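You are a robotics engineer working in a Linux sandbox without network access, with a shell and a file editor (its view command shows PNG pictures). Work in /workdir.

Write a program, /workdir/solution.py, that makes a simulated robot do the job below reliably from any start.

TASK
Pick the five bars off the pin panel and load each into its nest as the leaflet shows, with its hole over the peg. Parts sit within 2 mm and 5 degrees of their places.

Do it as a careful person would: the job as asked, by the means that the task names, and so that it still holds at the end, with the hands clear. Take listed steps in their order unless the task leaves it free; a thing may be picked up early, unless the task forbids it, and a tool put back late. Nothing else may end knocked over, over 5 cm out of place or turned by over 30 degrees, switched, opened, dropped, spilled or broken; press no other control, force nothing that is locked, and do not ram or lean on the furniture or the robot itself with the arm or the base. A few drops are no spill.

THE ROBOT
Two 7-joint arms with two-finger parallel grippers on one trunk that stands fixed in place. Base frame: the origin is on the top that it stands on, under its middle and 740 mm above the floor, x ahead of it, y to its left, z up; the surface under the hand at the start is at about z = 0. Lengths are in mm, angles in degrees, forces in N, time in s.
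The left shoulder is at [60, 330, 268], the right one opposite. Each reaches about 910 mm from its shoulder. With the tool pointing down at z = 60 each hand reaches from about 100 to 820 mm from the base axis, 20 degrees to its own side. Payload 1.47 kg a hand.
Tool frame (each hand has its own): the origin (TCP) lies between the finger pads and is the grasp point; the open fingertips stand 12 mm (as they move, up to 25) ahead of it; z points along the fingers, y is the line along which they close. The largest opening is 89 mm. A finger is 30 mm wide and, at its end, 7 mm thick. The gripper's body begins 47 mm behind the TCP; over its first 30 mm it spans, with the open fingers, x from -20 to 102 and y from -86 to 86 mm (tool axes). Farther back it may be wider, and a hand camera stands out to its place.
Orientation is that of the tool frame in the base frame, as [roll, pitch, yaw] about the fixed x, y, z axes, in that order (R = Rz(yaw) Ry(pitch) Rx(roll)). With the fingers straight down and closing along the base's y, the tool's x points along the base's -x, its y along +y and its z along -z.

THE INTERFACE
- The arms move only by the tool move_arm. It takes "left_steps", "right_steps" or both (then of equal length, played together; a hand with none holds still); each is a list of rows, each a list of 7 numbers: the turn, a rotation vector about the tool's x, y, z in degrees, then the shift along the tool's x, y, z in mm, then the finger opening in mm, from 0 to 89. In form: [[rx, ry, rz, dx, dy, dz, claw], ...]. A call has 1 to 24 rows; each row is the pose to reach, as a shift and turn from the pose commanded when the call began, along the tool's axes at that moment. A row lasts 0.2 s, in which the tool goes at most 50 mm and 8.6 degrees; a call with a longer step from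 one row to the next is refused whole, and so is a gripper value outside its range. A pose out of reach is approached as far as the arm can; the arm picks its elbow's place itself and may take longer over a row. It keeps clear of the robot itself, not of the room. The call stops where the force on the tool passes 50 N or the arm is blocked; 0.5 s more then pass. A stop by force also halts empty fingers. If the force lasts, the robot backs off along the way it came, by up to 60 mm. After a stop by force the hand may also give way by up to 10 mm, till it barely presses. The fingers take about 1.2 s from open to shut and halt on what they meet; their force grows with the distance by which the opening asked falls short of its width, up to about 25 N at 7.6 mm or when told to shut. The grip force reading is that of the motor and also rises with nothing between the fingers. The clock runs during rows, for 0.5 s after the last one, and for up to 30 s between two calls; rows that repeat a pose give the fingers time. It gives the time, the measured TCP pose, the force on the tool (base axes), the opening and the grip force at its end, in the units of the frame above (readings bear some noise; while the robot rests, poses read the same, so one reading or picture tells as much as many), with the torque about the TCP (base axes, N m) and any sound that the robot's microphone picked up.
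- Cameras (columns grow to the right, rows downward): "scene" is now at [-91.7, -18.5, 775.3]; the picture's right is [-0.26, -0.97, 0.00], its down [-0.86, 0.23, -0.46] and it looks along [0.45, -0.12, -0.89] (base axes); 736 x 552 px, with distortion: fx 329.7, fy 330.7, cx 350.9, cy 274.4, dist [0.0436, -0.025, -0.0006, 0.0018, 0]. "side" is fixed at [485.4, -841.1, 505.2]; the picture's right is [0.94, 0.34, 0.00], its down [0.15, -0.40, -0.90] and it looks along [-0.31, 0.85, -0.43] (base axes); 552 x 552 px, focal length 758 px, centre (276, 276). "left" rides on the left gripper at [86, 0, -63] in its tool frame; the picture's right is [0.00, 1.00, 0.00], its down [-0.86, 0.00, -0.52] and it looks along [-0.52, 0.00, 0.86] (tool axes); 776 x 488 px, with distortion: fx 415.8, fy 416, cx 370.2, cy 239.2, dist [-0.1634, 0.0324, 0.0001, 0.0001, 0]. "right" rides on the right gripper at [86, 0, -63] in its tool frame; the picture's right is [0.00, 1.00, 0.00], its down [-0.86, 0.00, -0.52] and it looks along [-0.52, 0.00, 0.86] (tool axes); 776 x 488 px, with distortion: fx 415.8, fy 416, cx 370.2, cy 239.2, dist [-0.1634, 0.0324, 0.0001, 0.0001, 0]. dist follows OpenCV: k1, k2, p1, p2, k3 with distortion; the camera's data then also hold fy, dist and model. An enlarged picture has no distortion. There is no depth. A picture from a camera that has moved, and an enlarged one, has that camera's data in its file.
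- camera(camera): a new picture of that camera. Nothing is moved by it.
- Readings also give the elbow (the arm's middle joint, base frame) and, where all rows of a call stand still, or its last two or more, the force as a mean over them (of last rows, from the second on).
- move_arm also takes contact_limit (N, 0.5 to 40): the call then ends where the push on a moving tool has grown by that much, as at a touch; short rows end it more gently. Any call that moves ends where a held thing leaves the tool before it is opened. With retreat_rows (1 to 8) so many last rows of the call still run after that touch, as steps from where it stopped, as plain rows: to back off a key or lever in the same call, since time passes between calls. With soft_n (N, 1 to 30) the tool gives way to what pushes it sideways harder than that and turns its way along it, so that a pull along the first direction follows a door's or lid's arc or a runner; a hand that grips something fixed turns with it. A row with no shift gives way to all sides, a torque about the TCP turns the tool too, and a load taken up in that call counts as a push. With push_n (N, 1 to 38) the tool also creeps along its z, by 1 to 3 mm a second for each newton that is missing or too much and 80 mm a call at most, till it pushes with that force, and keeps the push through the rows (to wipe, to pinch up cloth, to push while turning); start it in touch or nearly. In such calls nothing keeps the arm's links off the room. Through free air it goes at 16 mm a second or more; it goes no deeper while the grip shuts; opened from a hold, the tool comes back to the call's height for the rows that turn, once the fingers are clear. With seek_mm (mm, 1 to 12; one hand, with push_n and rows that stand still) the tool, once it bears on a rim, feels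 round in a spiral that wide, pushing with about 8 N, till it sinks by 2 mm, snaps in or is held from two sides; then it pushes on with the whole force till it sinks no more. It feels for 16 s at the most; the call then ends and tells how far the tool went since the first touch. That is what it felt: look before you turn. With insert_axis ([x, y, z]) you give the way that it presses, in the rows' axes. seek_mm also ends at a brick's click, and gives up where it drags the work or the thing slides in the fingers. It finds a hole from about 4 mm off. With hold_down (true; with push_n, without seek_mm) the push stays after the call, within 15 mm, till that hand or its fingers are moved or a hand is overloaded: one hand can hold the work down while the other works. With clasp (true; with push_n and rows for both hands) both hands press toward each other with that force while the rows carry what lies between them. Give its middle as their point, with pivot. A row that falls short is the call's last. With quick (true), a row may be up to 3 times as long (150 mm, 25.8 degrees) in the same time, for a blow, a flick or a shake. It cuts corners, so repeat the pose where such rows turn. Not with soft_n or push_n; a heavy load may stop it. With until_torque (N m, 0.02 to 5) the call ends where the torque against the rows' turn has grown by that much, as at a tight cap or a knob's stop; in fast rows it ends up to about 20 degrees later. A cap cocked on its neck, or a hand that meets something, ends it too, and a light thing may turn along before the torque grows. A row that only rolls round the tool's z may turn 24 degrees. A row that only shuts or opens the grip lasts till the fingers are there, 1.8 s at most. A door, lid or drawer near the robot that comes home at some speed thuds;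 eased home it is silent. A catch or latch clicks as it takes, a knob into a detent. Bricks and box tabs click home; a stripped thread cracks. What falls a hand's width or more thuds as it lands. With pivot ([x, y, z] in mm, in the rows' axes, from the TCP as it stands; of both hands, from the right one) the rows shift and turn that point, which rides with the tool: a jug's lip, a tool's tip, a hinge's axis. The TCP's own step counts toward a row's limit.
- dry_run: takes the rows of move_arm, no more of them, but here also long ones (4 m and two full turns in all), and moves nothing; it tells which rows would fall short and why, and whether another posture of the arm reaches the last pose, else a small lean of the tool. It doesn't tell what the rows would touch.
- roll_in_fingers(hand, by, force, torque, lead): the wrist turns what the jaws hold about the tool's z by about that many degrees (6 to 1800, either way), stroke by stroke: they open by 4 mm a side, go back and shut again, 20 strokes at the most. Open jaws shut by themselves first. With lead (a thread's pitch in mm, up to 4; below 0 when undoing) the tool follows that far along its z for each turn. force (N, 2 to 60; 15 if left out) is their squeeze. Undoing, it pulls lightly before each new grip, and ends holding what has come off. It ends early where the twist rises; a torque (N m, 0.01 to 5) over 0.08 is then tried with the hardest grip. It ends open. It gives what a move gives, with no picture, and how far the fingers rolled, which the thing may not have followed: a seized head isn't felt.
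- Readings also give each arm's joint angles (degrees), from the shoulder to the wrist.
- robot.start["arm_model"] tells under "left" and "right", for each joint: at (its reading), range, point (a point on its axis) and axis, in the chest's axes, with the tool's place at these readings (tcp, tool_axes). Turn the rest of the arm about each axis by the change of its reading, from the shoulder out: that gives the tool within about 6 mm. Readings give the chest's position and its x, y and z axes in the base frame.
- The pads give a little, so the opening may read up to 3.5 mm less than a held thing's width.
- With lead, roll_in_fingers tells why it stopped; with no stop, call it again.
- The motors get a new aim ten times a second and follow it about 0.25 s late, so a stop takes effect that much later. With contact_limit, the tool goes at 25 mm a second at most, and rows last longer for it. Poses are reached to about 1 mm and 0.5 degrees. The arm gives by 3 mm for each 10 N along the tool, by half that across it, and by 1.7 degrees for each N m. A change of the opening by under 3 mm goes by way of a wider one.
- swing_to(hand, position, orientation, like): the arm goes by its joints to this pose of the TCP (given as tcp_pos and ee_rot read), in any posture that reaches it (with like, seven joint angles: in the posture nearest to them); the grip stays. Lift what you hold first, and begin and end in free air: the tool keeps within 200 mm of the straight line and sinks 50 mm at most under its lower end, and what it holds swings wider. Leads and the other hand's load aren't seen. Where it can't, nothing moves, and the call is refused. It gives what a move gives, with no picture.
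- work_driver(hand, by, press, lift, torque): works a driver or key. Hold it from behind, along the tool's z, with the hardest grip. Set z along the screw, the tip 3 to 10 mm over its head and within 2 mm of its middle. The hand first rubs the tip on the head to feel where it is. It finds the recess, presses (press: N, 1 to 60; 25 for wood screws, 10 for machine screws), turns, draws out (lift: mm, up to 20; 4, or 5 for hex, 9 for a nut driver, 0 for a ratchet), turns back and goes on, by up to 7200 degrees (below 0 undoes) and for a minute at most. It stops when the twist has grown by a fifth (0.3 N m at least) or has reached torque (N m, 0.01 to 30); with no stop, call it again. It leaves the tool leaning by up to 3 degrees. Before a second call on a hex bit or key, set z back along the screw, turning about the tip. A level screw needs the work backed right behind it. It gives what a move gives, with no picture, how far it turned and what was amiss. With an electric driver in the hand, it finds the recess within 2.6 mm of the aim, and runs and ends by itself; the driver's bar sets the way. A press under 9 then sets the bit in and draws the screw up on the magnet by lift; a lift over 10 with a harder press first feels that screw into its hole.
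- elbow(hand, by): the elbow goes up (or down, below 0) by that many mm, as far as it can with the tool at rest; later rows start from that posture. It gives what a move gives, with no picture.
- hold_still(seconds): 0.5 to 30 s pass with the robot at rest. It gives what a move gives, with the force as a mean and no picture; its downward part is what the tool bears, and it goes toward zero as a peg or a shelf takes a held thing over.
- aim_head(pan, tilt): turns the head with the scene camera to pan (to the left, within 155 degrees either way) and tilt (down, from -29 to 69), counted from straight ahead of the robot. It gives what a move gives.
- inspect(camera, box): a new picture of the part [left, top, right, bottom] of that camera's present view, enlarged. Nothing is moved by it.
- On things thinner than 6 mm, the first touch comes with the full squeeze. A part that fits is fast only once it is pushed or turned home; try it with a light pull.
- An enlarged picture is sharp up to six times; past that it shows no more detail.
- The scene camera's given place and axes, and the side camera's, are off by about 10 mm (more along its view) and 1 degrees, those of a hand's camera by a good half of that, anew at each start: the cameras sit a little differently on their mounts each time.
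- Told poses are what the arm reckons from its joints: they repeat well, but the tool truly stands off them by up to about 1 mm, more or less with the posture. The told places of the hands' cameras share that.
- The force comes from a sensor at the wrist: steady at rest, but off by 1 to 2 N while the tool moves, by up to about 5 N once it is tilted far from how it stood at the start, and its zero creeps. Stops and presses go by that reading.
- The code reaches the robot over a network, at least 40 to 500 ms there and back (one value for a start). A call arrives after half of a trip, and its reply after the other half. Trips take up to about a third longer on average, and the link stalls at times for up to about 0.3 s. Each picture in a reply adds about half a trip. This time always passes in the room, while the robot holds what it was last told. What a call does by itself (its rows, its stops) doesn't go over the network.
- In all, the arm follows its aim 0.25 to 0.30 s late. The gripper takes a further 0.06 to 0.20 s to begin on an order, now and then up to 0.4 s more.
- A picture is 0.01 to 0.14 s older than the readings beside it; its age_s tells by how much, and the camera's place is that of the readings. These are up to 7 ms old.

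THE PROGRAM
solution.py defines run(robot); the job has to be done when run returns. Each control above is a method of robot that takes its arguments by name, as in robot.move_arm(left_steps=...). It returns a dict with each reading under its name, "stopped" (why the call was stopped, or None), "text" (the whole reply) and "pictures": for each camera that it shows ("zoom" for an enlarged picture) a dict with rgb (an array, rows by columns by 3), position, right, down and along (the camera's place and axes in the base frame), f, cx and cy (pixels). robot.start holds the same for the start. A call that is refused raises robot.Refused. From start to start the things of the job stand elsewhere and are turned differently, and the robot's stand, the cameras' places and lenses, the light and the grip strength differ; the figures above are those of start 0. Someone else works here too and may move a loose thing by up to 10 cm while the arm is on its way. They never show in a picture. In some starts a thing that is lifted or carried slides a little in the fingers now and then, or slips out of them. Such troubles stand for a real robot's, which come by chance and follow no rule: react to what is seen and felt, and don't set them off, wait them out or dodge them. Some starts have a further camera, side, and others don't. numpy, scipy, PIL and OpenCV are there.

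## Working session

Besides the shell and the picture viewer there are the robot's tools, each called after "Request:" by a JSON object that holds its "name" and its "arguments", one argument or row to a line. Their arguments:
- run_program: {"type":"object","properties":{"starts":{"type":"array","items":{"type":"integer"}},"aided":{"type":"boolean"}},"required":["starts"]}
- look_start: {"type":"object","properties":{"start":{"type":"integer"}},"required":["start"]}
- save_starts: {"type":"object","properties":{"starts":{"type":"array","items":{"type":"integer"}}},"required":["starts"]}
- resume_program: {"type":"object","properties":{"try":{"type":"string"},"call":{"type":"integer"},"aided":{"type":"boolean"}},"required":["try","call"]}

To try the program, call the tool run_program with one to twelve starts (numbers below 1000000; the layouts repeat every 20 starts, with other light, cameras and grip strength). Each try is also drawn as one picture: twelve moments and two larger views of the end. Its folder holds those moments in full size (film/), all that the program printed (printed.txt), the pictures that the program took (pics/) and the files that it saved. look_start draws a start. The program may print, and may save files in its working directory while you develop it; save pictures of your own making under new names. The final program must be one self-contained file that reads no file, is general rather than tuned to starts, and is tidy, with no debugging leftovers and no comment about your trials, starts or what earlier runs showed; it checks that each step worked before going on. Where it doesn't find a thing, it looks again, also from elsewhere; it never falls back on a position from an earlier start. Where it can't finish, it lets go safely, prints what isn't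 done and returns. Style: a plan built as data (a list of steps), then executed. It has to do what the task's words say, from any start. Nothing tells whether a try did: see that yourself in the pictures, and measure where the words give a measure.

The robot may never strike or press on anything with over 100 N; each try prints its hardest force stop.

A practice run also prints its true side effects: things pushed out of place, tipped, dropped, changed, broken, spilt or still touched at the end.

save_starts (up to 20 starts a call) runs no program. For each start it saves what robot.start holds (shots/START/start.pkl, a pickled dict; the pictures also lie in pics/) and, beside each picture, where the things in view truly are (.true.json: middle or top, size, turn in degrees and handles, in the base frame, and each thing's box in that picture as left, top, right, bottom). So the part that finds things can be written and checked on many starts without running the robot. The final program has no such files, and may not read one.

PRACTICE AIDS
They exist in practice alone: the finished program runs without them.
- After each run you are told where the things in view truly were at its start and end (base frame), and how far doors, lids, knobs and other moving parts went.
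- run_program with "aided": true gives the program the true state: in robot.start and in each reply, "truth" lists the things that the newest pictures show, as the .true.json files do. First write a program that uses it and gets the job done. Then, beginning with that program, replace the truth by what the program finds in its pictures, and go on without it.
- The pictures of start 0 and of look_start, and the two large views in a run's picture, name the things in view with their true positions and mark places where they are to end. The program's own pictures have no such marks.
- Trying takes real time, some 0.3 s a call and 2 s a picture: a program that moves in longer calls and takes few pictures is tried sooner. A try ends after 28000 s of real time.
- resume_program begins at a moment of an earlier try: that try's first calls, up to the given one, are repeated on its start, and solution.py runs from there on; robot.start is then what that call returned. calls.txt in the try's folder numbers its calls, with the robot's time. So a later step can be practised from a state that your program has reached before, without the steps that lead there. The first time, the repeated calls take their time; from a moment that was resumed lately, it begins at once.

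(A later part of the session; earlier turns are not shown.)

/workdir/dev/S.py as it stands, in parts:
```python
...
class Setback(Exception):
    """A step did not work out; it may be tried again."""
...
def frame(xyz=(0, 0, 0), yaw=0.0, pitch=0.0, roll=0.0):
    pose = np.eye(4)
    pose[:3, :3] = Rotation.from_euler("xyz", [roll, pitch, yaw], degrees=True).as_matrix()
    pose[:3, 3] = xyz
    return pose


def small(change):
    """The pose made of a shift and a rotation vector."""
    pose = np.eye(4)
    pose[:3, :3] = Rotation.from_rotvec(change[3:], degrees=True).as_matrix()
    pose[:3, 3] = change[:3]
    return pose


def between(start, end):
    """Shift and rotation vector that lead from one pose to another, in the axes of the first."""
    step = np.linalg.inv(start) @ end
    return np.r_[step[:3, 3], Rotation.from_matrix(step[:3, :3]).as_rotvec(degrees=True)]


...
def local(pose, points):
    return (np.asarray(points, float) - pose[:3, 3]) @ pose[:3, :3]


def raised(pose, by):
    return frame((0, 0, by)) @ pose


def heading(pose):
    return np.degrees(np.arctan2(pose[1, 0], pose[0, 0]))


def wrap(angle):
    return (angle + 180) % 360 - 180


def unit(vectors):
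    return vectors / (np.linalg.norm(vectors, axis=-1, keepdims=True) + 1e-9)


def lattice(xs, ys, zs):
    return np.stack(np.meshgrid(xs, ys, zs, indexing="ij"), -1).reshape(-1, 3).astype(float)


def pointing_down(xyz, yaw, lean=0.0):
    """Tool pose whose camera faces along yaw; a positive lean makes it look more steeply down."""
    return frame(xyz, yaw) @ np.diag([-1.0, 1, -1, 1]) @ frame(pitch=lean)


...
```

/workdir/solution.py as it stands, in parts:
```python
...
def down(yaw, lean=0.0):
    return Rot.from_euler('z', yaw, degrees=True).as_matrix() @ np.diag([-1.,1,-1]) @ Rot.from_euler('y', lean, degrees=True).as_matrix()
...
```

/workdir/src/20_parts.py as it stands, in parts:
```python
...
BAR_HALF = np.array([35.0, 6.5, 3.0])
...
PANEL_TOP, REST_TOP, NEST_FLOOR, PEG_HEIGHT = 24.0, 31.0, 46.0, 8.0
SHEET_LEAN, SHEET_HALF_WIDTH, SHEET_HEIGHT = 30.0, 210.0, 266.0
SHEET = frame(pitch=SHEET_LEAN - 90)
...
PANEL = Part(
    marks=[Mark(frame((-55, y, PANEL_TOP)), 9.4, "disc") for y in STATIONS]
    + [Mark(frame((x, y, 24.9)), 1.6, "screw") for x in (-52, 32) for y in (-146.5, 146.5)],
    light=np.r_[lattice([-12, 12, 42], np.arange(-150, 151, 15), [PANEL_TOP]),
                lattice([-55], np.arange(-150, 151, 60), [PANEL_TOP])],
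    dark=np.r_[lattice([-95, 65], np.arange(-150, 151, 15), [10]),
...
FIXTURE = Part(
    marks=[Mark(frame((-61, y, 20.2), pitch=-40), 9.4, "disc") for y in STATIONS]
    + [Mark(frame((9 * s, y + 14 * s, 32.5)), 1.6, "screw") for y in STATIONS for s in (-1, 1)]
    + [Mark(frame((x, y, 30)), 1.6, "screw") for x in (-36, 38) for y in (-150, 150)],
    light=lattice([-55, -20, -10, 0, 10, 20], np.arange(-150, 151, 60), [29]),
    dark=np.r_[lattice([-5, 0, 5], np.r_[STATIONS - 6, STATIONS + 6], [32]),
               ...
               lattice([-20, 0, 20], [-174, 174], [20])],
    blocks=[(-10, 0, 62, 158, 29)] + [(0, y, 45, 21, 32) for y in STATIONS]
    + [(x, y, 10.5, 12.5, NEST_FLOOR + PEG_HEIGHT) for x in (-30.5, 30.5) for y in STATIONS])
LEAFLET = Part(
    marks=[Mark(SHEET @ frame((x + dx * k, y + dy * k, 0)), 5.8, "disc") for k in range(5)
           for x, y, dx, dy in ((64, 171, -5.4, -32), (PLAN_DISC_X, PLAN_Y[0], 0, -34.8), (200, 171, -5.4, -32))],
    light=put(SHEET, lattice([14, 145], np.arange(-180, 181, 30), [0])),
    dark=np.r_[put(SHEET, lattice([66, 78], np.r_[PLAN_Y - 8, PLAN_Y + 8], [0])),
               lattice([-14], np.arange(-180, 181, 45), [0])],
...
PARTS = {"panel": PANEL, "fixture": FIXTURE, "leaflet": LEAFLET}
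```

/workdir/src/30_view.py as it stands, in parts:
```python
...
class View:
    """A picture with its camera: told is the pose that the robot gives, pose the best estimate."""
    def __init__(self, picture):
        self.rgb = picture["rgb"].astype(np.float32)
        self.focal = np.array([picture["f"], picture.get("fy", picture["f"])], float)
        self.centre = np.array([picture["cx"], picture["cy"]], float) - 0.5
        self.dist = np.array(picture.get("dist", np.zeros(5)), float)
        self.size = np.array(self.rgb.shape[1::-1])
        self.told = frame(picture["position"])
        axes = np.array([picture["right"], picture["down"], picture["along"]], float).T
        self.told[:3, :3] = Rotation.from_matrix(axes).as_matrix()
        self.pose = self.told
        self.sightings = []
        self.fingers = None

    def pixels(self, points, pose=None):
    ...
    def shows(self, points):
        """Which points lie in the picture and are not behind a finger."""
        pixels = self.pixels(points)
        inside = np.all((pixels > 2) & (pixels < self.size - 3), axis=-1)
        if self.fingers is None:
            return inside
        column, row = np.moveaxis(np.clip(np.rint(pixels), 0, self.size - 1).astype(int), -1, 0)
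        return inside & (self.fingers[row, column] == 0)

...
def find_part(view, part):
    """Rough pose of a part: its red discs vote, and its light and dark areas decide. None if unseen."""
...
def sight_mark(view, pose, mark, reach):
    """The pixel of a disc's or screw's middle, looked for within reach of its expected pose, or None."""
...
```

```bash
cd /workdir; df -h . | tail -1; python - <<'E'
import re
p='src/20_parts.py'; s=open(p).read()
s=s.replace('frame((-55, y, PANEL_TOP)), 9.4,','frame((-55, y, PANEL_TOP)), 9.45,').replace('(x, y, 24.9)','(x, y, 24.6)').replace('(-146.5, 146.5)','(-146, 146)')
s=s.replace('frame((-61, y, 20.2), pitch=-40), 9.4','frame((-61.2, y, 20.1), pitch=-36), 10.4').replace('32.5)), 1.6','32.6)), 1.6').replace('frame((x, y, 30))','frame((x, y, 28.6))').replace('158, 29)','158, 28)').replace('60), [29])','60), [28])')
s=s.rstrip('\n')+'''

# The gripper, in the tool frame.
CAMERA = frame((86.15, 0, -63.2), yaw=90, roll=-31.12)
FINGER_HALF_WIDTH, FINGER_THIN, FINGER_THICK, FINGER_STEP = 15.5, 7.2, 14.0, 7.0
WRIST_BEHIND, WRIST_ROOM = 247.0, 195.0
WIDE_OPEN = 89.0


def fingertip(opening):
    """How far the fingertips stand ahead of the TCP."""
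    return np.interp(opening, [0, 13, 22, 35, 50, 70, 89], [24.7, 24.7, 24.4, 23.4, 21.6, 17.6, 12.0])


def finger_boxes(opening):
    """Corners of the thin and thick part of each finger, and of its knuckle."""
    inner, tip = opening / 2, fingertip(opening)
    shapes = ((FINGER_HALF_WIDTH, 0, FINGER_THIN, tip - 45, tip),
              (10, FINGER_THIN, FINGER_THICK, tip - 45, tip - FINGER_STEP),
              (15, 2, 32, -47, tip - 32))
    return [lattice([-x, x], [side * (inner + y0), side * (inner + y1)], [z0, z1])
            for side in (-1, 1) for x, y0, y1, z0, z1 in shapes]


def finger_ends(opening):
    """Points on the faces of the fingers that lead when the hand goes down."""
    xs, tip = np.linspace(-FINGER_HALF_WIDTH, FINGER_HALF_WIDTH, 9), fingertip(opening)
    one = np.r_[lattice(xs, opening / 2 + np.linspace(0, FINGER_THIN, 3), [tip]),
                lattice(xs, opening / 2 + np.array([10.5, FINGER_THICK]), [tip - FINGER_STEP])]
    return np.r_[one, one * [1, -1, 1]]


def hand_hull(opening):
    """Points on the gripper's body, knuckles, camera and wrist."""
    return np.r_[lattice([-24, 0, 24], np.linspace(-62, 62, 7), [-47, -100]),
                 lattice([-15, 15], [-opening / 2 - 48, opening / 2 + 48], [-35]),
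                 lattice([68, 86, 105], [-17, 0, 17], [-50, -95]),
                 lattice([-62], [-18, 18], [-70, -125]),
                 lattice([-50, 0, 50], [-50, 0, 50], [-150, -220, -290])]


'''
open(p,'w').write(s)
p='src/30_view.py'; s=open(p).read()
s=s.replace('''        self.sightings = []
        self.fingers = None
''','''        self.fingers = np.zeros(self.rgb.shape[:2], np.uint8)
        self.tool, self.slack, self.sightings = None, np.zeros(6), []

    def mask_fingers(self, mount, opening):
        self.fingers[:] = 0
        for corners in finger_boxes(opening):
            cv2.fillConvexPoly(self.fingers, cv2.convexHull(np.rint(self.pixels(corners, mount)).astype(np.int32)), 1)
''').replace('''        if self.fingers is None:
            return inside
''','')
open(p,'w').write(s)
E
cat > src/50_bench.py <<'E'
# ---------------------------------------------------------------- what is known of the bench

class Bench:
    """The poses of the parts and bars, and how the hand camera truly sits on the tool."""

    TOOL_SLACK = np.array([0.4, 0.4, 0.4, 0.08, 0.08, 0.08])
    MOUNT_SLACK = np.array([6.0, 6.0, 6.0, 0.8, 0.8, 0.8])
    PART_SLACK = np.array([50.0, 50.0, 0.5, 10.0])

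    def __init__(self):
        self.parts, self.bars = {}, {}
        self.mount_error = np.zeros(6)
        self.survey = []
        self.head_pan = 0.0

    @property
    def mount(self):
        return CAMERA @ small(self.mount_error)

    def sight(self, view, names, reaches):
        """(part, point on it, pixel) of every mark that is found within its kind's reach."""
        sightings = []
        for name in names:
            for mark in PARTS[name].marks:
                if mark.kind in reaches:
                    pixel = sight_mark(view, self.parts[name] @ mark.pose, mark, reaches[mark.kind])
                    if pixel is not None:
                        sightings.append((name, mark.pose[:3, 3], pixel))
        return sightings

    def tie(self, view, calibrating=False):
        """Correct a hand picture's pose by the marks in it; when calibrating, the mount and parts too."""
        names = [name for name in ("panel", "fixture") if name in self.parts]
        if calibrating and view not in self.survey:
            self.survey.append(view)
        for reaches in ({"disc": 22}, {"disc": 3, "screw": 2.5}) if calibrating else ({"disc": 3, "screw": 2},):
            view.sightings = self.sight(view, names, reaches)
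            self.adjust(self.survey if calibrating else [view], names if calibrating else [])

    def adjust(self, views, free_parts):
        """Bundle adjustment of the views' poses and, if parts are free, of those and the mount."""
        shared = 6 + 4 * len(free_parts) if free_parts else 0
        start = np.concatenate(([self.mount_error] if shared else [])
                               + [np.r_[self.parts[n][:3, 3], heading(self.parts[n])] for n in free_parts]
                               + [view.slack for view in views])
        part_start = start[6:shared].reshape(-1, 4) * [1, 1, 0, 1]

        def unpack(x):
            placed = x[6:shared].reshape(-1, 4)
            parts = {**self.parts, **{n: frame(p[:3], p[3]) for n, p in zip(free_parts, placed)}}
            return (x[:6] if shared else self.mount_error), placed, parts, x[shared:].reshape(-1, 6)

        def misfit(x):
            error, placed, parts, slacks = unpack(x)
            mount = CAMERA @ small(error)
            terms = [error / self.MOUNT_SLACK, (placed - part_start) / self.PART_SLACK, slacks / self.TOOL_SLACK]
            for view, slack in zip(views, slacks):
                if view.sightings:
                    points = [put(parts[name], point) for name, point, _ in view.sightings]
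                    off = view.pixels(points, view.tool @ small(slack) @ mount) - [s[2] for s in view.sightings]
                    terms.append(off / 0.25 / (1 + (off / 0.5) ** 2) ** 0.25)
            return np.concatenate([term.ravel() for term in terms])

        self.mount_error, _, self.parts, slacks = unpack(least_squares(misfit, start, x_scale="jac", max_nfev=30).x)
        for view, slack in zip(views, slacks):
            view.slack, view.pose = slack, view.tool @ small(slack) @ self.mount

    def spans(self, name):
        """Whether the survey has seen marks at both ends of a part, so that no station is miscounted."""
        ys = [point[1] for view in self.survey for part, point, _ in view.sightings if part == name]
        return len(ys) >= 8 and min(ys) < -100 and max(ys) > 100

    def fit_leaflet(self, view):
        """Set the leaflet's pose by its printed discs in this view; False if too few of them show."""
        for reach in (10, 3):
            sightings = self.sight(view, ["leaflet"], {"disc": reach})
            if len(sightings) < 6:
                return False
            points, pixels = (np.array([s[k] for s in sightings]) for k in (1, 2))
            pose = self.parts["leaflet"]
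            fit = least_squares(lambda x: (view.pixels(put(frame((*x[:2], 0), x[2]), points)) - pixels).ravel(),
                                [*pose[:2, 3], heading(pose)], loss="soft_l1")
            self.parts["leaflet"] = frame((*fit.x[:2], 0), fit.x[2])
        return True

    def heights(self, points, margin=0.0, without=None):
        """How high the things reach under these points, if each is grown sideways by margin."""
        blocks = [(self.parts[name], block) for name in self.parts for block in PARTS[name].blocks]
        blocks += [(frame(yaw=self.head_pan), block) for block in MAST_BLOCKS]
        blocks += [(frame(bar[:3, 3], heading(bar)), (0, 0, 35, 6.5, np.abs(bar[2, :3]) @ BAR_HALF))
                   for colour, bar in self.bars.items() if colour != without]
        top = np.zeros(points.shape[:-1])
        for pose, (x, y, half_x, half_y, height) in blocks:
            p = local(pose, points)
            inside = (np.abs(p[..., 0] - x) < half_x + margin) & (np.abs(p[..., 1] - y) < half_y + margin)
            top = np.where(inside, np.maximum(top, pose[2, 3] + height), top)
        if "leaflet" in self.parts:
            p = local(self.parts["leaflet"], points)
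            slope = np.minimum((p[..., 0] + margin + LEAFLET_BERTH) / np.tan(np.radians(SHEET_LEAN)), SHEET_HEIGHT)
            behind = (np.abs(p[..., 1]) < SHEET_HALF_WIDTH + margin + LEAFLET_BERTH) & (p[..., 0] < 200 + margin)
            top = np.where(behind, np.maximum(top, slope), top)
        return top

    def headroom(self, poses, points, margin, without=None):
        """For each tool pose, the least height of these tool points over the things."""
        placed = np.array([put(pose, points) for pose in poses])
        return (placed[..., 2] - self.heights(placed, margin, without)).min(1)


E
sed -i 's/^PARTS = {"panel".*/&\nLEAFLET_BERTH = 3.0\nMAST_BLOCKS = [(0, 0, 45, 45, 90), (-15, 0, 88, 27, 118), (-25, 0, 40, 22, 450)]/' src/20_parts.py
cat > src/60_arm.py <<'E'
# ---------------------------------------------------------------- moving

def tool_yaw(pose):
    return np.degrees(np.arctan2(-pose[0, 1], pose[1, 1]))


def in_rows(start, poses, step, turn=7.0):
    """These poses with enough others between them that no row is longer than step or turn."""
    rows = []
    for pose in poses:
        change = between(start, pose)
        count = max(1, int(np.ceil(max(np.linalg.norm(change[:3]) / step, np.linalg.norm(change[3:]) / turn) - 1e-6)))
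        rows += [start @ small(change * k / count) for k in range(1, count + 1)]
        start = pose
    return rows


def arc(start, end, turn):
    """Poses along the straight line from start to end, while the tool turns by turn about the vertical."""
    level = [frame(yaw=-tool_yaw(pose)) @ pose for pose in (start, end)]
    tilt = between(*level) * [0, 0, 0, 1, 1, 1]
    shift = end[:3, 3] - start[:3, 3]
    count = int(np.ceil(max(np.linalg.norm(shift) / 28, np.hypot(turn, np.linalg.norm(tilt)) / 6.5, 1)))
    poses = []
    for share in np.arange(1, count + 1) / count:
        pose = frame(yaw=tool_yaw(start) + turn * share) @ level[0] @ small(tilt * share)
        pose[:3, 3] = start[:3, 3] + shift * share
        poses.append(pose)
    return poses


class Arm:
    """One arm. pose is where the tool reads; aim is where it was last told to be."""

    def __init__(self, robot, side):
        self.robot, self.side = robot, side
        self.base = np.add(robot.start["arm_model"][side]["point"][0], robot.start["chest position"])
        self.read(robot.start)
        self.aim, self.opening = self.pose, self.gap

    def read(self, reply):
        self.pose = frame(reply[self.side + "_tcp_pos"], *reply[self.side + "_ee_rot"][::-1])
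        self.gap = reply[self.side + "_finger_gap"]
        self.joints = reply[self.side + "_joint angles"]

    def steps(self, poses):
        changes = [between(self.aim, pose) for pose in poses]
        return {self.side + "_steps": [[*map(float, np.r_[c[3:], c[:3]]), float(self.opening)] for c in changes]}

    def move(self, poses, step=30.0, **options):
        """Go through the poses. Returns None, or why the arm stopped."""
        rows = in_rows(self.aim, poses, step)
        for first in range(0, len(rows), 24):
            batch = rows[first:first + 24]
            reply = self.robot.move_arm(**self.steps(batch), **options)
            self.read(reply)
            off = between(batch[-1], self.pose)
            if reply["stopped"] or np.linalg.norm(off[:3]) > 4 or np.linalg.norm(off[3:]) > 2:
                self.aim = self.pose
                return reply["stopped"] or "out of reach"
            self.aim = batch[-1] @ small(0.15 * off)
        return None

    def grip(self, opening):
        self.opening = opening
        self.move([self.aim])

    def reaches(self, poses):
        picks = np.unique(np.linspace(0, len(poses) - 1, 24).round().astype(int))
        try:
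            return "every row is in reach" in self.robot.dry_run(**self.steps([poses[k] for k in picks]))["text"]
        except self.robot.Refused:
            return False

    def swing(self, pose):
        """Go to a pose in whichever posture reaches it. False if the arm cannot."""
        angles = Rotation.from_matrix(pose[:3, :3]).as_euler("xyz", degrees=True)
        try:
            reply = self.robot.swing_to(hand=self.side, position=pose[:3, 3].tolist(), orientation=angles.tolist())
        except self.robot.Refused:
            return False
        self.read(reply)
        self.aim = self.pose
        return not reply["stopped"]

    def wrist_offset(self, pose):
        """Where the wrist stands from the arm's base, seen from above."""
        return (put(pose, [0, 0, -WRIST_BEHIND]) - self.base)[:2]

    def eased(self, pose, share=1.0):
        """The pose, tipped about the TCP as far as it takes to keep the wrist from the shoulder."""
        out = self.wrist_offset(pose)
        lack = np.clip((WRIST_ROOM - np.linalg.norm(out)) / WRIST_BEHIND, 0, 0.6)
        tip = small(np.r_[0, 0, 0, unit(np.array([-out[1], out[0], 0])) * np.degrees(np.arcsin(lack)) * share])
        eased = tip @ pose
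        eased[:3, 3] = pose[:3, 3]
        return eased

    def turns_to(self, pose):
        """The turns about the vertical that lead to a pose, the best for the last joint first."""
        here, there = (np.degrees(np.arctan2(*self.wrist_offset(p)[::-1])) for p in (self.aim, pose))
        turns = wrap(tool_yaw(pose) - tool_yaw(self.aim)) + np.array([0, -360, 360])
        last_joint = self.joints[6] + wrap(there - here) - turns
        return [turn for off, turn in sorted(zip(np.abs(last_joint + 20), turns)) if off < 215]


E
cat > src/70_job.py <<'E'
# ---------------------------------------------------------------- the job

CARRY_HEIGHT, OVER_LEAFLET = 112.0, 330.0


class Job:
    def __init__(self, robot):
        self.robot = robot
        self.arm, self.spare = Arm(robot, "right"), Arm(robot, "left")
        self.bench = Bench()
        self.held = None

    # -- looking

    def look(self, box=None, calibrating=False):
        """A picture of the hand camera, tied to the marks that it shows."""
        if box is None:
            picture = self.robot.camera(camera="right")["pictures"]["right"]
        else:
            picture = self.robot.inspect(camera="right", box=[int(v) for v in box])["pictures"]["zoom"]
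        view = View(picture)
        view.tool = view.told @ np.linalg.inv(CAMERA)
        view.tool[:3, 3] = self.arm.pose[:3, 3]
        view.pose = view.tool @ self.bench.mount
        view.mask_fingers(self.bench.mount, self.arm.gap)
        self.bench.tie(view, calibrating)
        return view

    def viewpoint(self, target, yaw, slant, distance):
        """Tool pose that shows the target clear of the fingers, along a line slant off the vertical."""
        pose = self.arm.eased(pointing_down(target, yaw, 20 - slant))
        for _ in range(2):
            in_view = put(pose @ CAMERA, distance * unit(np.array([0, -0.2, 1])))
            pose = self.arm.eased(frame(target - in_view) @ pose)
        return pose

    def look_at(self, target, yaw, slant, distance, **how):
        """Go where the target can be seen and take a picture; None if no such place is in reach."""
        for more_slant, farther in ((0, 0), (0, 50), (12, 50), (-12, 100)):
            if self.travel(self.viewpoint(target, yaw, slant + more_slant, distance + farther)):
                return self.look(**how)
        return None

    # -- travelling

    def is_free(self, poses):
        opening = max(self.arm.gap, self.arm.opening)
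        points = np.r_[hand_hull(opening), finger_ends(opening)]
        if self.held:
            points = np.r_[points, lattice(np.linspace(-45, 45, 7), [-7, 7], [fingertip(13) + 4])]
        if "leaflet" not in self.bench.parts:
            return min(put(pose, points)[:, 2].min() for pose in poses) > SHEET_HEIGHT + 10
        return self.bench.headroom(poses, points, 6, self.held).min() > 4

    def routes(self, goal):
        """Ways to a pose: up, across with a turn, and down; the low and direct ones first."""
        start = self.arm.aim
        lowest = CARRY_HEIGHT if "leaflet" in self.bench.parts else OVER_LEAFLET
        middle = self.bench.parts["panel"][:3, 3] if "panel" in self.bench.parts else start[:3, 3]
        for floor, turn in product((lowest, lowest + 70, OVER_LEAFLET + 20), self.arm.turns_to(goal)):
            top, over = (raised(pose, max(0, floor - pose[2, 3])) for pose in (start, goal))
            ways = [[(over, turn)]]
            if abs(turn) > 40:
                for spot in (top[:3, 3], (*middle[:2], floor), over[:3, 3]):
                    before, after = top.copy(), over.copy()
                    before[:3, 3] = after[:3, 3] = spot
                    ways.append([(before, 0), (after, turn), (over, 0)])
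                ways.insert(1, ways.pop(0))
            for way in ways:
                across = [top]
                for pose, by in way:
                    if np.linalg.norm(between(across[-1], pose)) > 0.01 or by:
                        across += arc(across[-1], pose, by)
                across = [self.arm.eased(pose, min(1, k / 3, (len(across) - 1 - k) / 3)) for k, pose in enumerate(across)]
                if self.is_free(across):
                    yield across[int(floor <= start[2, 3]):] + [goal] * int(floor > goal[2, 3] or len(across) == 1)

    def travel(self, goal, then=()):
        """Go to a pose by a clear route from which the poses in then are in reach. False if there is none."""
        for tried, route in enumerate(self.routes(goal)):
            if self.arm.reaches(route + list(then)):
                self.go(route)
                return True
            if tried >= 7:
                break
        return False

    def go(self, poses, **options):
        stop = self.arm.move(poses, **options)
        if stop:
            raise Setback(stop)

    # -- steps of the survey

    def find_panel(self):
        """Find the pin panel roughly with the head camera, turning the head if it is not in view."""
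        picture = self.robot.start["pictures"]["scene"]
        for pan in (None, 0, -40, 40, -80, 80):
            if pan is not None:
                self.robot.aim_head(pan=pan, tilt=62)
                picture = self.robot.camera(camera="scene")["pictures"]["scene"]
            panel = find_part(View(picture), PANEL)
            if panel is not None:
                self.bench.parts["panel"] = panel
                return
        raise Setback("the pin panel is not in view")

    def make_room(self):
        """Turn the mast's bracket square to the panel and park the left hand high and aside."""
        panel, spare = self.bench.parts["panel"], self.spare
        self.bench.head_pan = float(np.clip(heading(panel), -150, 150))
        self.robot.aim_head(pan=self.bench.head_pan, tilt=62)
        spots = [spare.base + (300 * np.cos(a), 300 * np.sin(a), 0) for a in np.radians(np.arange(30, -70, -5))]
        depth = max(300, local(panel, spare.aim[:3, 3])[0])
        spot = next((p for p in spots if local(panel, p)[0] < depth), spots[-1])
        lifted = raised(spare.aim, max(0, OVER_LEAFLET + 30 - spare.aim[2, 3]))
        parked = spare.aim.copy()
        parked[:3, 3] = (*spot[:2], 470)
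        spare.move([lifted, parked], step=40)
        if spare.pose[2, 3] < OVER_LEAFLET:
            raise Setback("the left hand is still in the way")

    def overview(self):
        """From above the leaflet's height, find the panel, the fixture and the leaflet."""
        bench = self.bench
        panel = bench.parts.pop("panel")
        self.arm.opening = WIDE_OPEN
        for x, y, lean in ((60, -120, 8), (60, -260, 14), (60, 30, 8), (120, -170, 0), (110, -400, 20), (60, 200, 8)):
            if not self.travel(self.arm.eased(pointing_down(put(panel, (x, y, OVER_LEAFLET + 20)), heading(panel), lean))):
                continue
            view = self.look()
            for name in ("panel", "fixture"):
                if name not in bench.parts and (pose := find_part(view, PARTS[name])) is not None:
                    if all(np.linalg.norm((pose - other)[:2, 3]) > 110 for other in bench.parts.values()):
                        bench.parts[name] = pose
            bench.tie(view, calibrating=True)
            if "leaflet" not in bench.parts and (pose := find_part(view, LEAFLET)) is not None:
                bench.parts["leaflet"] = pose
                if not bench.fit_leaflet(view):
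                    del bench.parts["leaflet"]
            if len(bench.parts) == len(PARTS):
                return
        missing = [name for name in PARTS if name not in bench.parts]
        bench.parts.setdefault("panel", panel)
        raise Setback("not found: " + ", ".join(missing))

    def calibrate(self):
        """See panel and fixture from several sides, which fixes their poses and the camera's mount."""
        bench = self.bench
        self.arm.opening = 22
        for name, side, slant in (("panel", 0, 2), ("panel", -90, 15), ("panel", 180, 20), ("fixture", 180, 26)):
            part = bench.parts[name]
            self.look_at(put(part, (-10, 0, 30)), heading(part) + side, slant, 310 if side == -90 else 225, calibrating=True)
        if not (bench.spans("panel") and bench.spans("fixture")):
            raise Setback("the marks on the panel and the fixture could not be confirmed")
        bench.fit_leaflet(bench.survey[0])

E
cat > dev/tail_rec.py <<'E'


import pickle as _pk
class _Rec:
    def __init__(s, r): s._r = r; s.start = r.start; s.Refused = r.Refused; s.log = [('start', {}, s._pack(r.start))]
    def _pack(s, o):
        o = dict(o)
        o['pictures'] = {k: {**p, 'rgb': cv2.imencode('.png', p['rgb'])[1]} for k, p in o.get('pictures', {}).items()}
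        return o
    def __getattr__(s, n):
        def f(**kw):
            try: o = getattr(s._r, n)(**kw)
            except s.Refused as e:
                s.log.append((n, kw, str(e))); print('   [refused]', n, str(e)[:150]); raise
            s.log.append((n, kw, s._pack(o)))
            if n == 'dry_run' and 'every row' not in o['text']: print('   [dry %d]' % (len(s.log) - 1), o['text'][:260].replace('right hand would fall short','').replace('(1 is at the shoulder)',''))
            if o.get('stopped') and 'as much as was asked' not in o['stopped']: print('   [stop %d]' % (len(s.log) - 1), o['stopped'][:200])
            return o
        return f
_run = run
def run(robot):
    r = _Rec(robot)
    np.set_printoptions(precision=2, suppress=True, linewidth=170)
    try: _run(r)
    finally: _pk.dump(r.log, open('log.pkl', 'wb'))
E
cat > dev/run_survey.py <<'E'

def run(robot):
    j=Job(robot); j.find_panel(); j.make_room(); j.overview()
    v=j.bench.survey[-1]; c=v.pixels(put(j.bench.parts['leaflet']@SHEET,[65,-100,0]))
    j.look(box=np.clip([c[0]-130,c[1]-82,c[0]+130,c[1]+82],0,[776,488,776,488]))
    j.calibrate()
    b=j.bench
    print('mount',b.mount_error,{n:np.r_[p[:3,3],heading(p)] for n,p in b.parts.items()},[len(v.sightings) for v in b.survey],np.abs([v.slack for v in b.survey]).max(0),j.spare.pose[:3,3])
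E
cat src/[0-9]*.py dev/run_survey.py dev/tail_rec.py > solution.py; python -c "import solution"
```

```text
/dev/vda        252G  1.6G   80G   2% /
```

Request:
{"name": "run_program", "arguments": {
  "starts": [0,7,10]
}}

```text
start 0: the program ran to its end; ended at 27 s after 18 calls; force stops 0; side effects: none; picture: runs/007_start0/film.png
truly, at the start (base frame, mm): drilled brass bar middle [209.0, 98.0, 27.0], turned 87.0 degrees; drilled black bar middle [205.0, 195.0, 34.0], turned -90.0 degrees; drilled blue bar middle [205.0, -45.0, 34.0], turned -90.0 degrees; drilled steel bar middle [205.0, 135.0, 34.0], turned 90.0 degrees; drilled red bar middle [201.0, 37.0, 27.0], turned 90.0 degrees; leaflet middle [521.0, -167.0, 133.0], turned -96.0 degrees
truly, at the end (base frame, mm): drilled brass bar middle [209.0, 98.0, 27.0], turned 87.0 degrees; drilled black bar middle [205.0, 195.0, 34.0], turned -90.0 degrees; drilled blue bar middle [205.0, -45.0, 34.0], turned -90.0 degrees; drilled steel bar middle [205.0, 135.0, 34.0], turned 90.0 degrees; drilled red bar middle [201.0, 37.0, 27.0], turned 90.0 degrees; leaflet middle [521.0, -167.0, 133.0], turned -96.0 degrees
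mount [-2.14 -1.06  2.57 -0.22  0.12  0.04] {'panel': array([204.98,  74.91,  -0.09,  -0.06]), 'fixture': array([ 207.65, -275.13,    0.02,   -0.08]), 'leaflet': array([ 425.71, -158.69,    0.  ,   -5.55])} [6, 12, 3, 11, 8] [0.22 0.17 0.49 0.07 0.05 0.02] [320.3 479.7 470.7]

start 7: the program ran to its end; ended at 26 s after 48 calls; force stops 0; side effects: none; picture: runs/007_start7/film.png
truly, at the start (base frame, mm): drilled brass bar middle [145.0, -137.0, 27.0], turned 125.0 degrees; drilled black bar middle [67.0, -81.0, 33.0], turned -45.0 degrees; drilled blue bar middle [239.0, -251.0, 33.0], turned -45.0 degrees; drilled steel bar middle [120.0, -113.0, 34.0], turned 135.0 degrees; drilled red bar middle [178.0, -190.0, 27.0], turned 140.0 degrees; leaflet middle [431.0, -134.0, 133.0], turned -59.0 degrees
truly, at the end (base frame, mm): drilled brass bar middle [145.0, -137.0, 27.0], turned 125.0 degrees; drilled black bar middle [67.0, -81.0, 33.0], turned -45.0 degrees; drilled blue bar middle [239.0, -251.0, 33.0], turned -45.0 degrees; drilled steel bar middle [120.0, -113.0, 34.0], turned 135.0 degrees; drilled red bar middle [178.0, -190.0, 27.0], turned 140.0 degrees; leaflet middle [431.0, -134.0, 133.0], turned -59.0 degrees
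rm reaches the last pose)
   [dry 30] : row 15, 16, 17, 18, 19, 20, 21, 22, 23, 24 (row 15: the arm would meet the robot's body; short by 0.0 mm and 130.0 degrees; another posture of the arm reaches the last pose)
   [dry 31] : row 17, 18, 19, 20, 21, 22, 23, 24 (row 17: the arm would meet the robot's body; short by 3.0 mm and 127.0 degrees; another posture of the arm reaches the last pose)
   [dry 32] : row 16, 17, 18, 19, 20, 21, 22, 23, 24 (row 16: the arm would meet the robot's body; short by 0.0 mm and 114.0 degrees; another posture of the arm reaches the last pose)
   [dry 33] : row 18, 19, 20, 21, 22, 23, 24 (row 18: the arm would meet the robot's body; short by 0.0 mm and 125.0 degrees; another posture of the arm reaches the last pose)
   [dry 34] : row 14, 15, 16, 17, 18, 19, 20, 21, 22, 23, 24 (row 14: the arm would meet the robot's body; short by 0.0 mm and 128.0 degrees; another posture of the arm reaches the last pose)
   [dry 35] : row 17, 18, 19, 20, 21, 22, 23, 24 (row 17: the arm would meet the robot's body; short by 3.0 mm and 106.0 degrees; another posture of the arm reaches the last pose)
   [dry 36] : row 15, 16, 17, 18, 19, 20, 21, 22, 23, 24 (row 15: the arm would meet the robot's body; short by 0.0 mm and 114.0 degrees; another posture of the arm reaches the last pose)
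   [dry 37] : row 18, 19, 20, 21, 22, 23, 24 (row 18: the arm would meet the robot's body; short by 0.0 mm and 109.0 degrees; another posture of the arm reaches the last pose)
   [dry 38] : row 15, 16, 17, 18, 19, 20, 21, 22, 23, 24 (row 15: the arm would meet the robot's body; short by 0.0 mm and 121.0 degrees; another posture of the arm reaches the last pose)
   [dry 39] : row 17, 18, 19, 20, 21, 22, 23, 24 (row 17: the arm would meet the robot's body; short by 3.0 mm and 112.0 degrees; another posture of the arm reaches the last pose)
   [dry 40] : row 15, 16, 17, 18, 19, 20, 21, 22, 23, 24 (row 15: the arm would meet the robot's body; short by 0.0 mm and 122.0 degrees; another posture of the arm reaches the last pose)
   [dry 41] : row 18, 19, 20, 21, 22, 23, 24 (row 18: the arm would meet the robot's body; short by 0.0 mm and 109.0 degrees; another posture of the arm reaches the last pose)
mount [ 0.32 -2.06  6.34  0.17  0.11 -0.08] {'panel': array([ 162.66, -155.6 ,   -0.01,   45.  ]), 'fixture': array([ 412.15, -401.04,    0.06,   44.95]), 'leaflet': array([ 349.11, -184.76,    0.  ,   31.65])} [4, 9, 11, 12] [0.02 0.02 0.11 0.03 0.03 0.02] [289.  137.4 470.3]

start 10: the program ran to its end; ended at 26 s after 18 calls; force stops 0; side effects: none; picture: runs/007_start10/film.png
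truly, at the start (base frame, mm): drilled brass bar middle [203.0, 0.0, 27.0], turned 86.0 degrees; drilled black bar middle [205.0, 95.0, 34.0], turned -90.0 degrees; drilled blue bar middle [198.0, -120.0, 27.0], turned -82.0 degrees; drilled steel bar middle [192.0, 55.0, 27.0], turned 85.0 degrees; drilled red bar middle [190.0, -50.0, 27.0], turned 92.0 degrees; leaflet middle [411.0, -251.0, 133.0], turned -103.0 degrees
truly, at the end (base frame, mm): drilled brass bar middle [203.0, 0.0, 27.0], turned 86.0 degrees; drilled black bar middle [205.0, 95.0, 34.0], turned -90.0 degrees; drilled blue bar middle [198.0, -120.0, 27.0], turned -82.0 degrees; drilled steel bar middle [192.0, 55.0, 27.0], turned 85.0 degrees; drilled red bar middle [190.0, -50.0, 27.0], turned 92.0 degrees; leaflet middle [411.0, -251.0, 133.0], turned -103.0 degrees
mount [ 4.73 -0.96  2.47  0.23 -0.64 -0.36] {'panel': array([205.18, -25.06,   0.04,  -0.04]), 'fixture': array([ 207.75, -375.09,   -0.05,   -0.11]), 'leaflet': array([ 316.18, -230.33,    0.  ,  -12.21])} [10, 11, 3, 11, 7] [0.14 0.11 0.46 0.04 0.04 0.03] [319.4 480.5 469.8]
```

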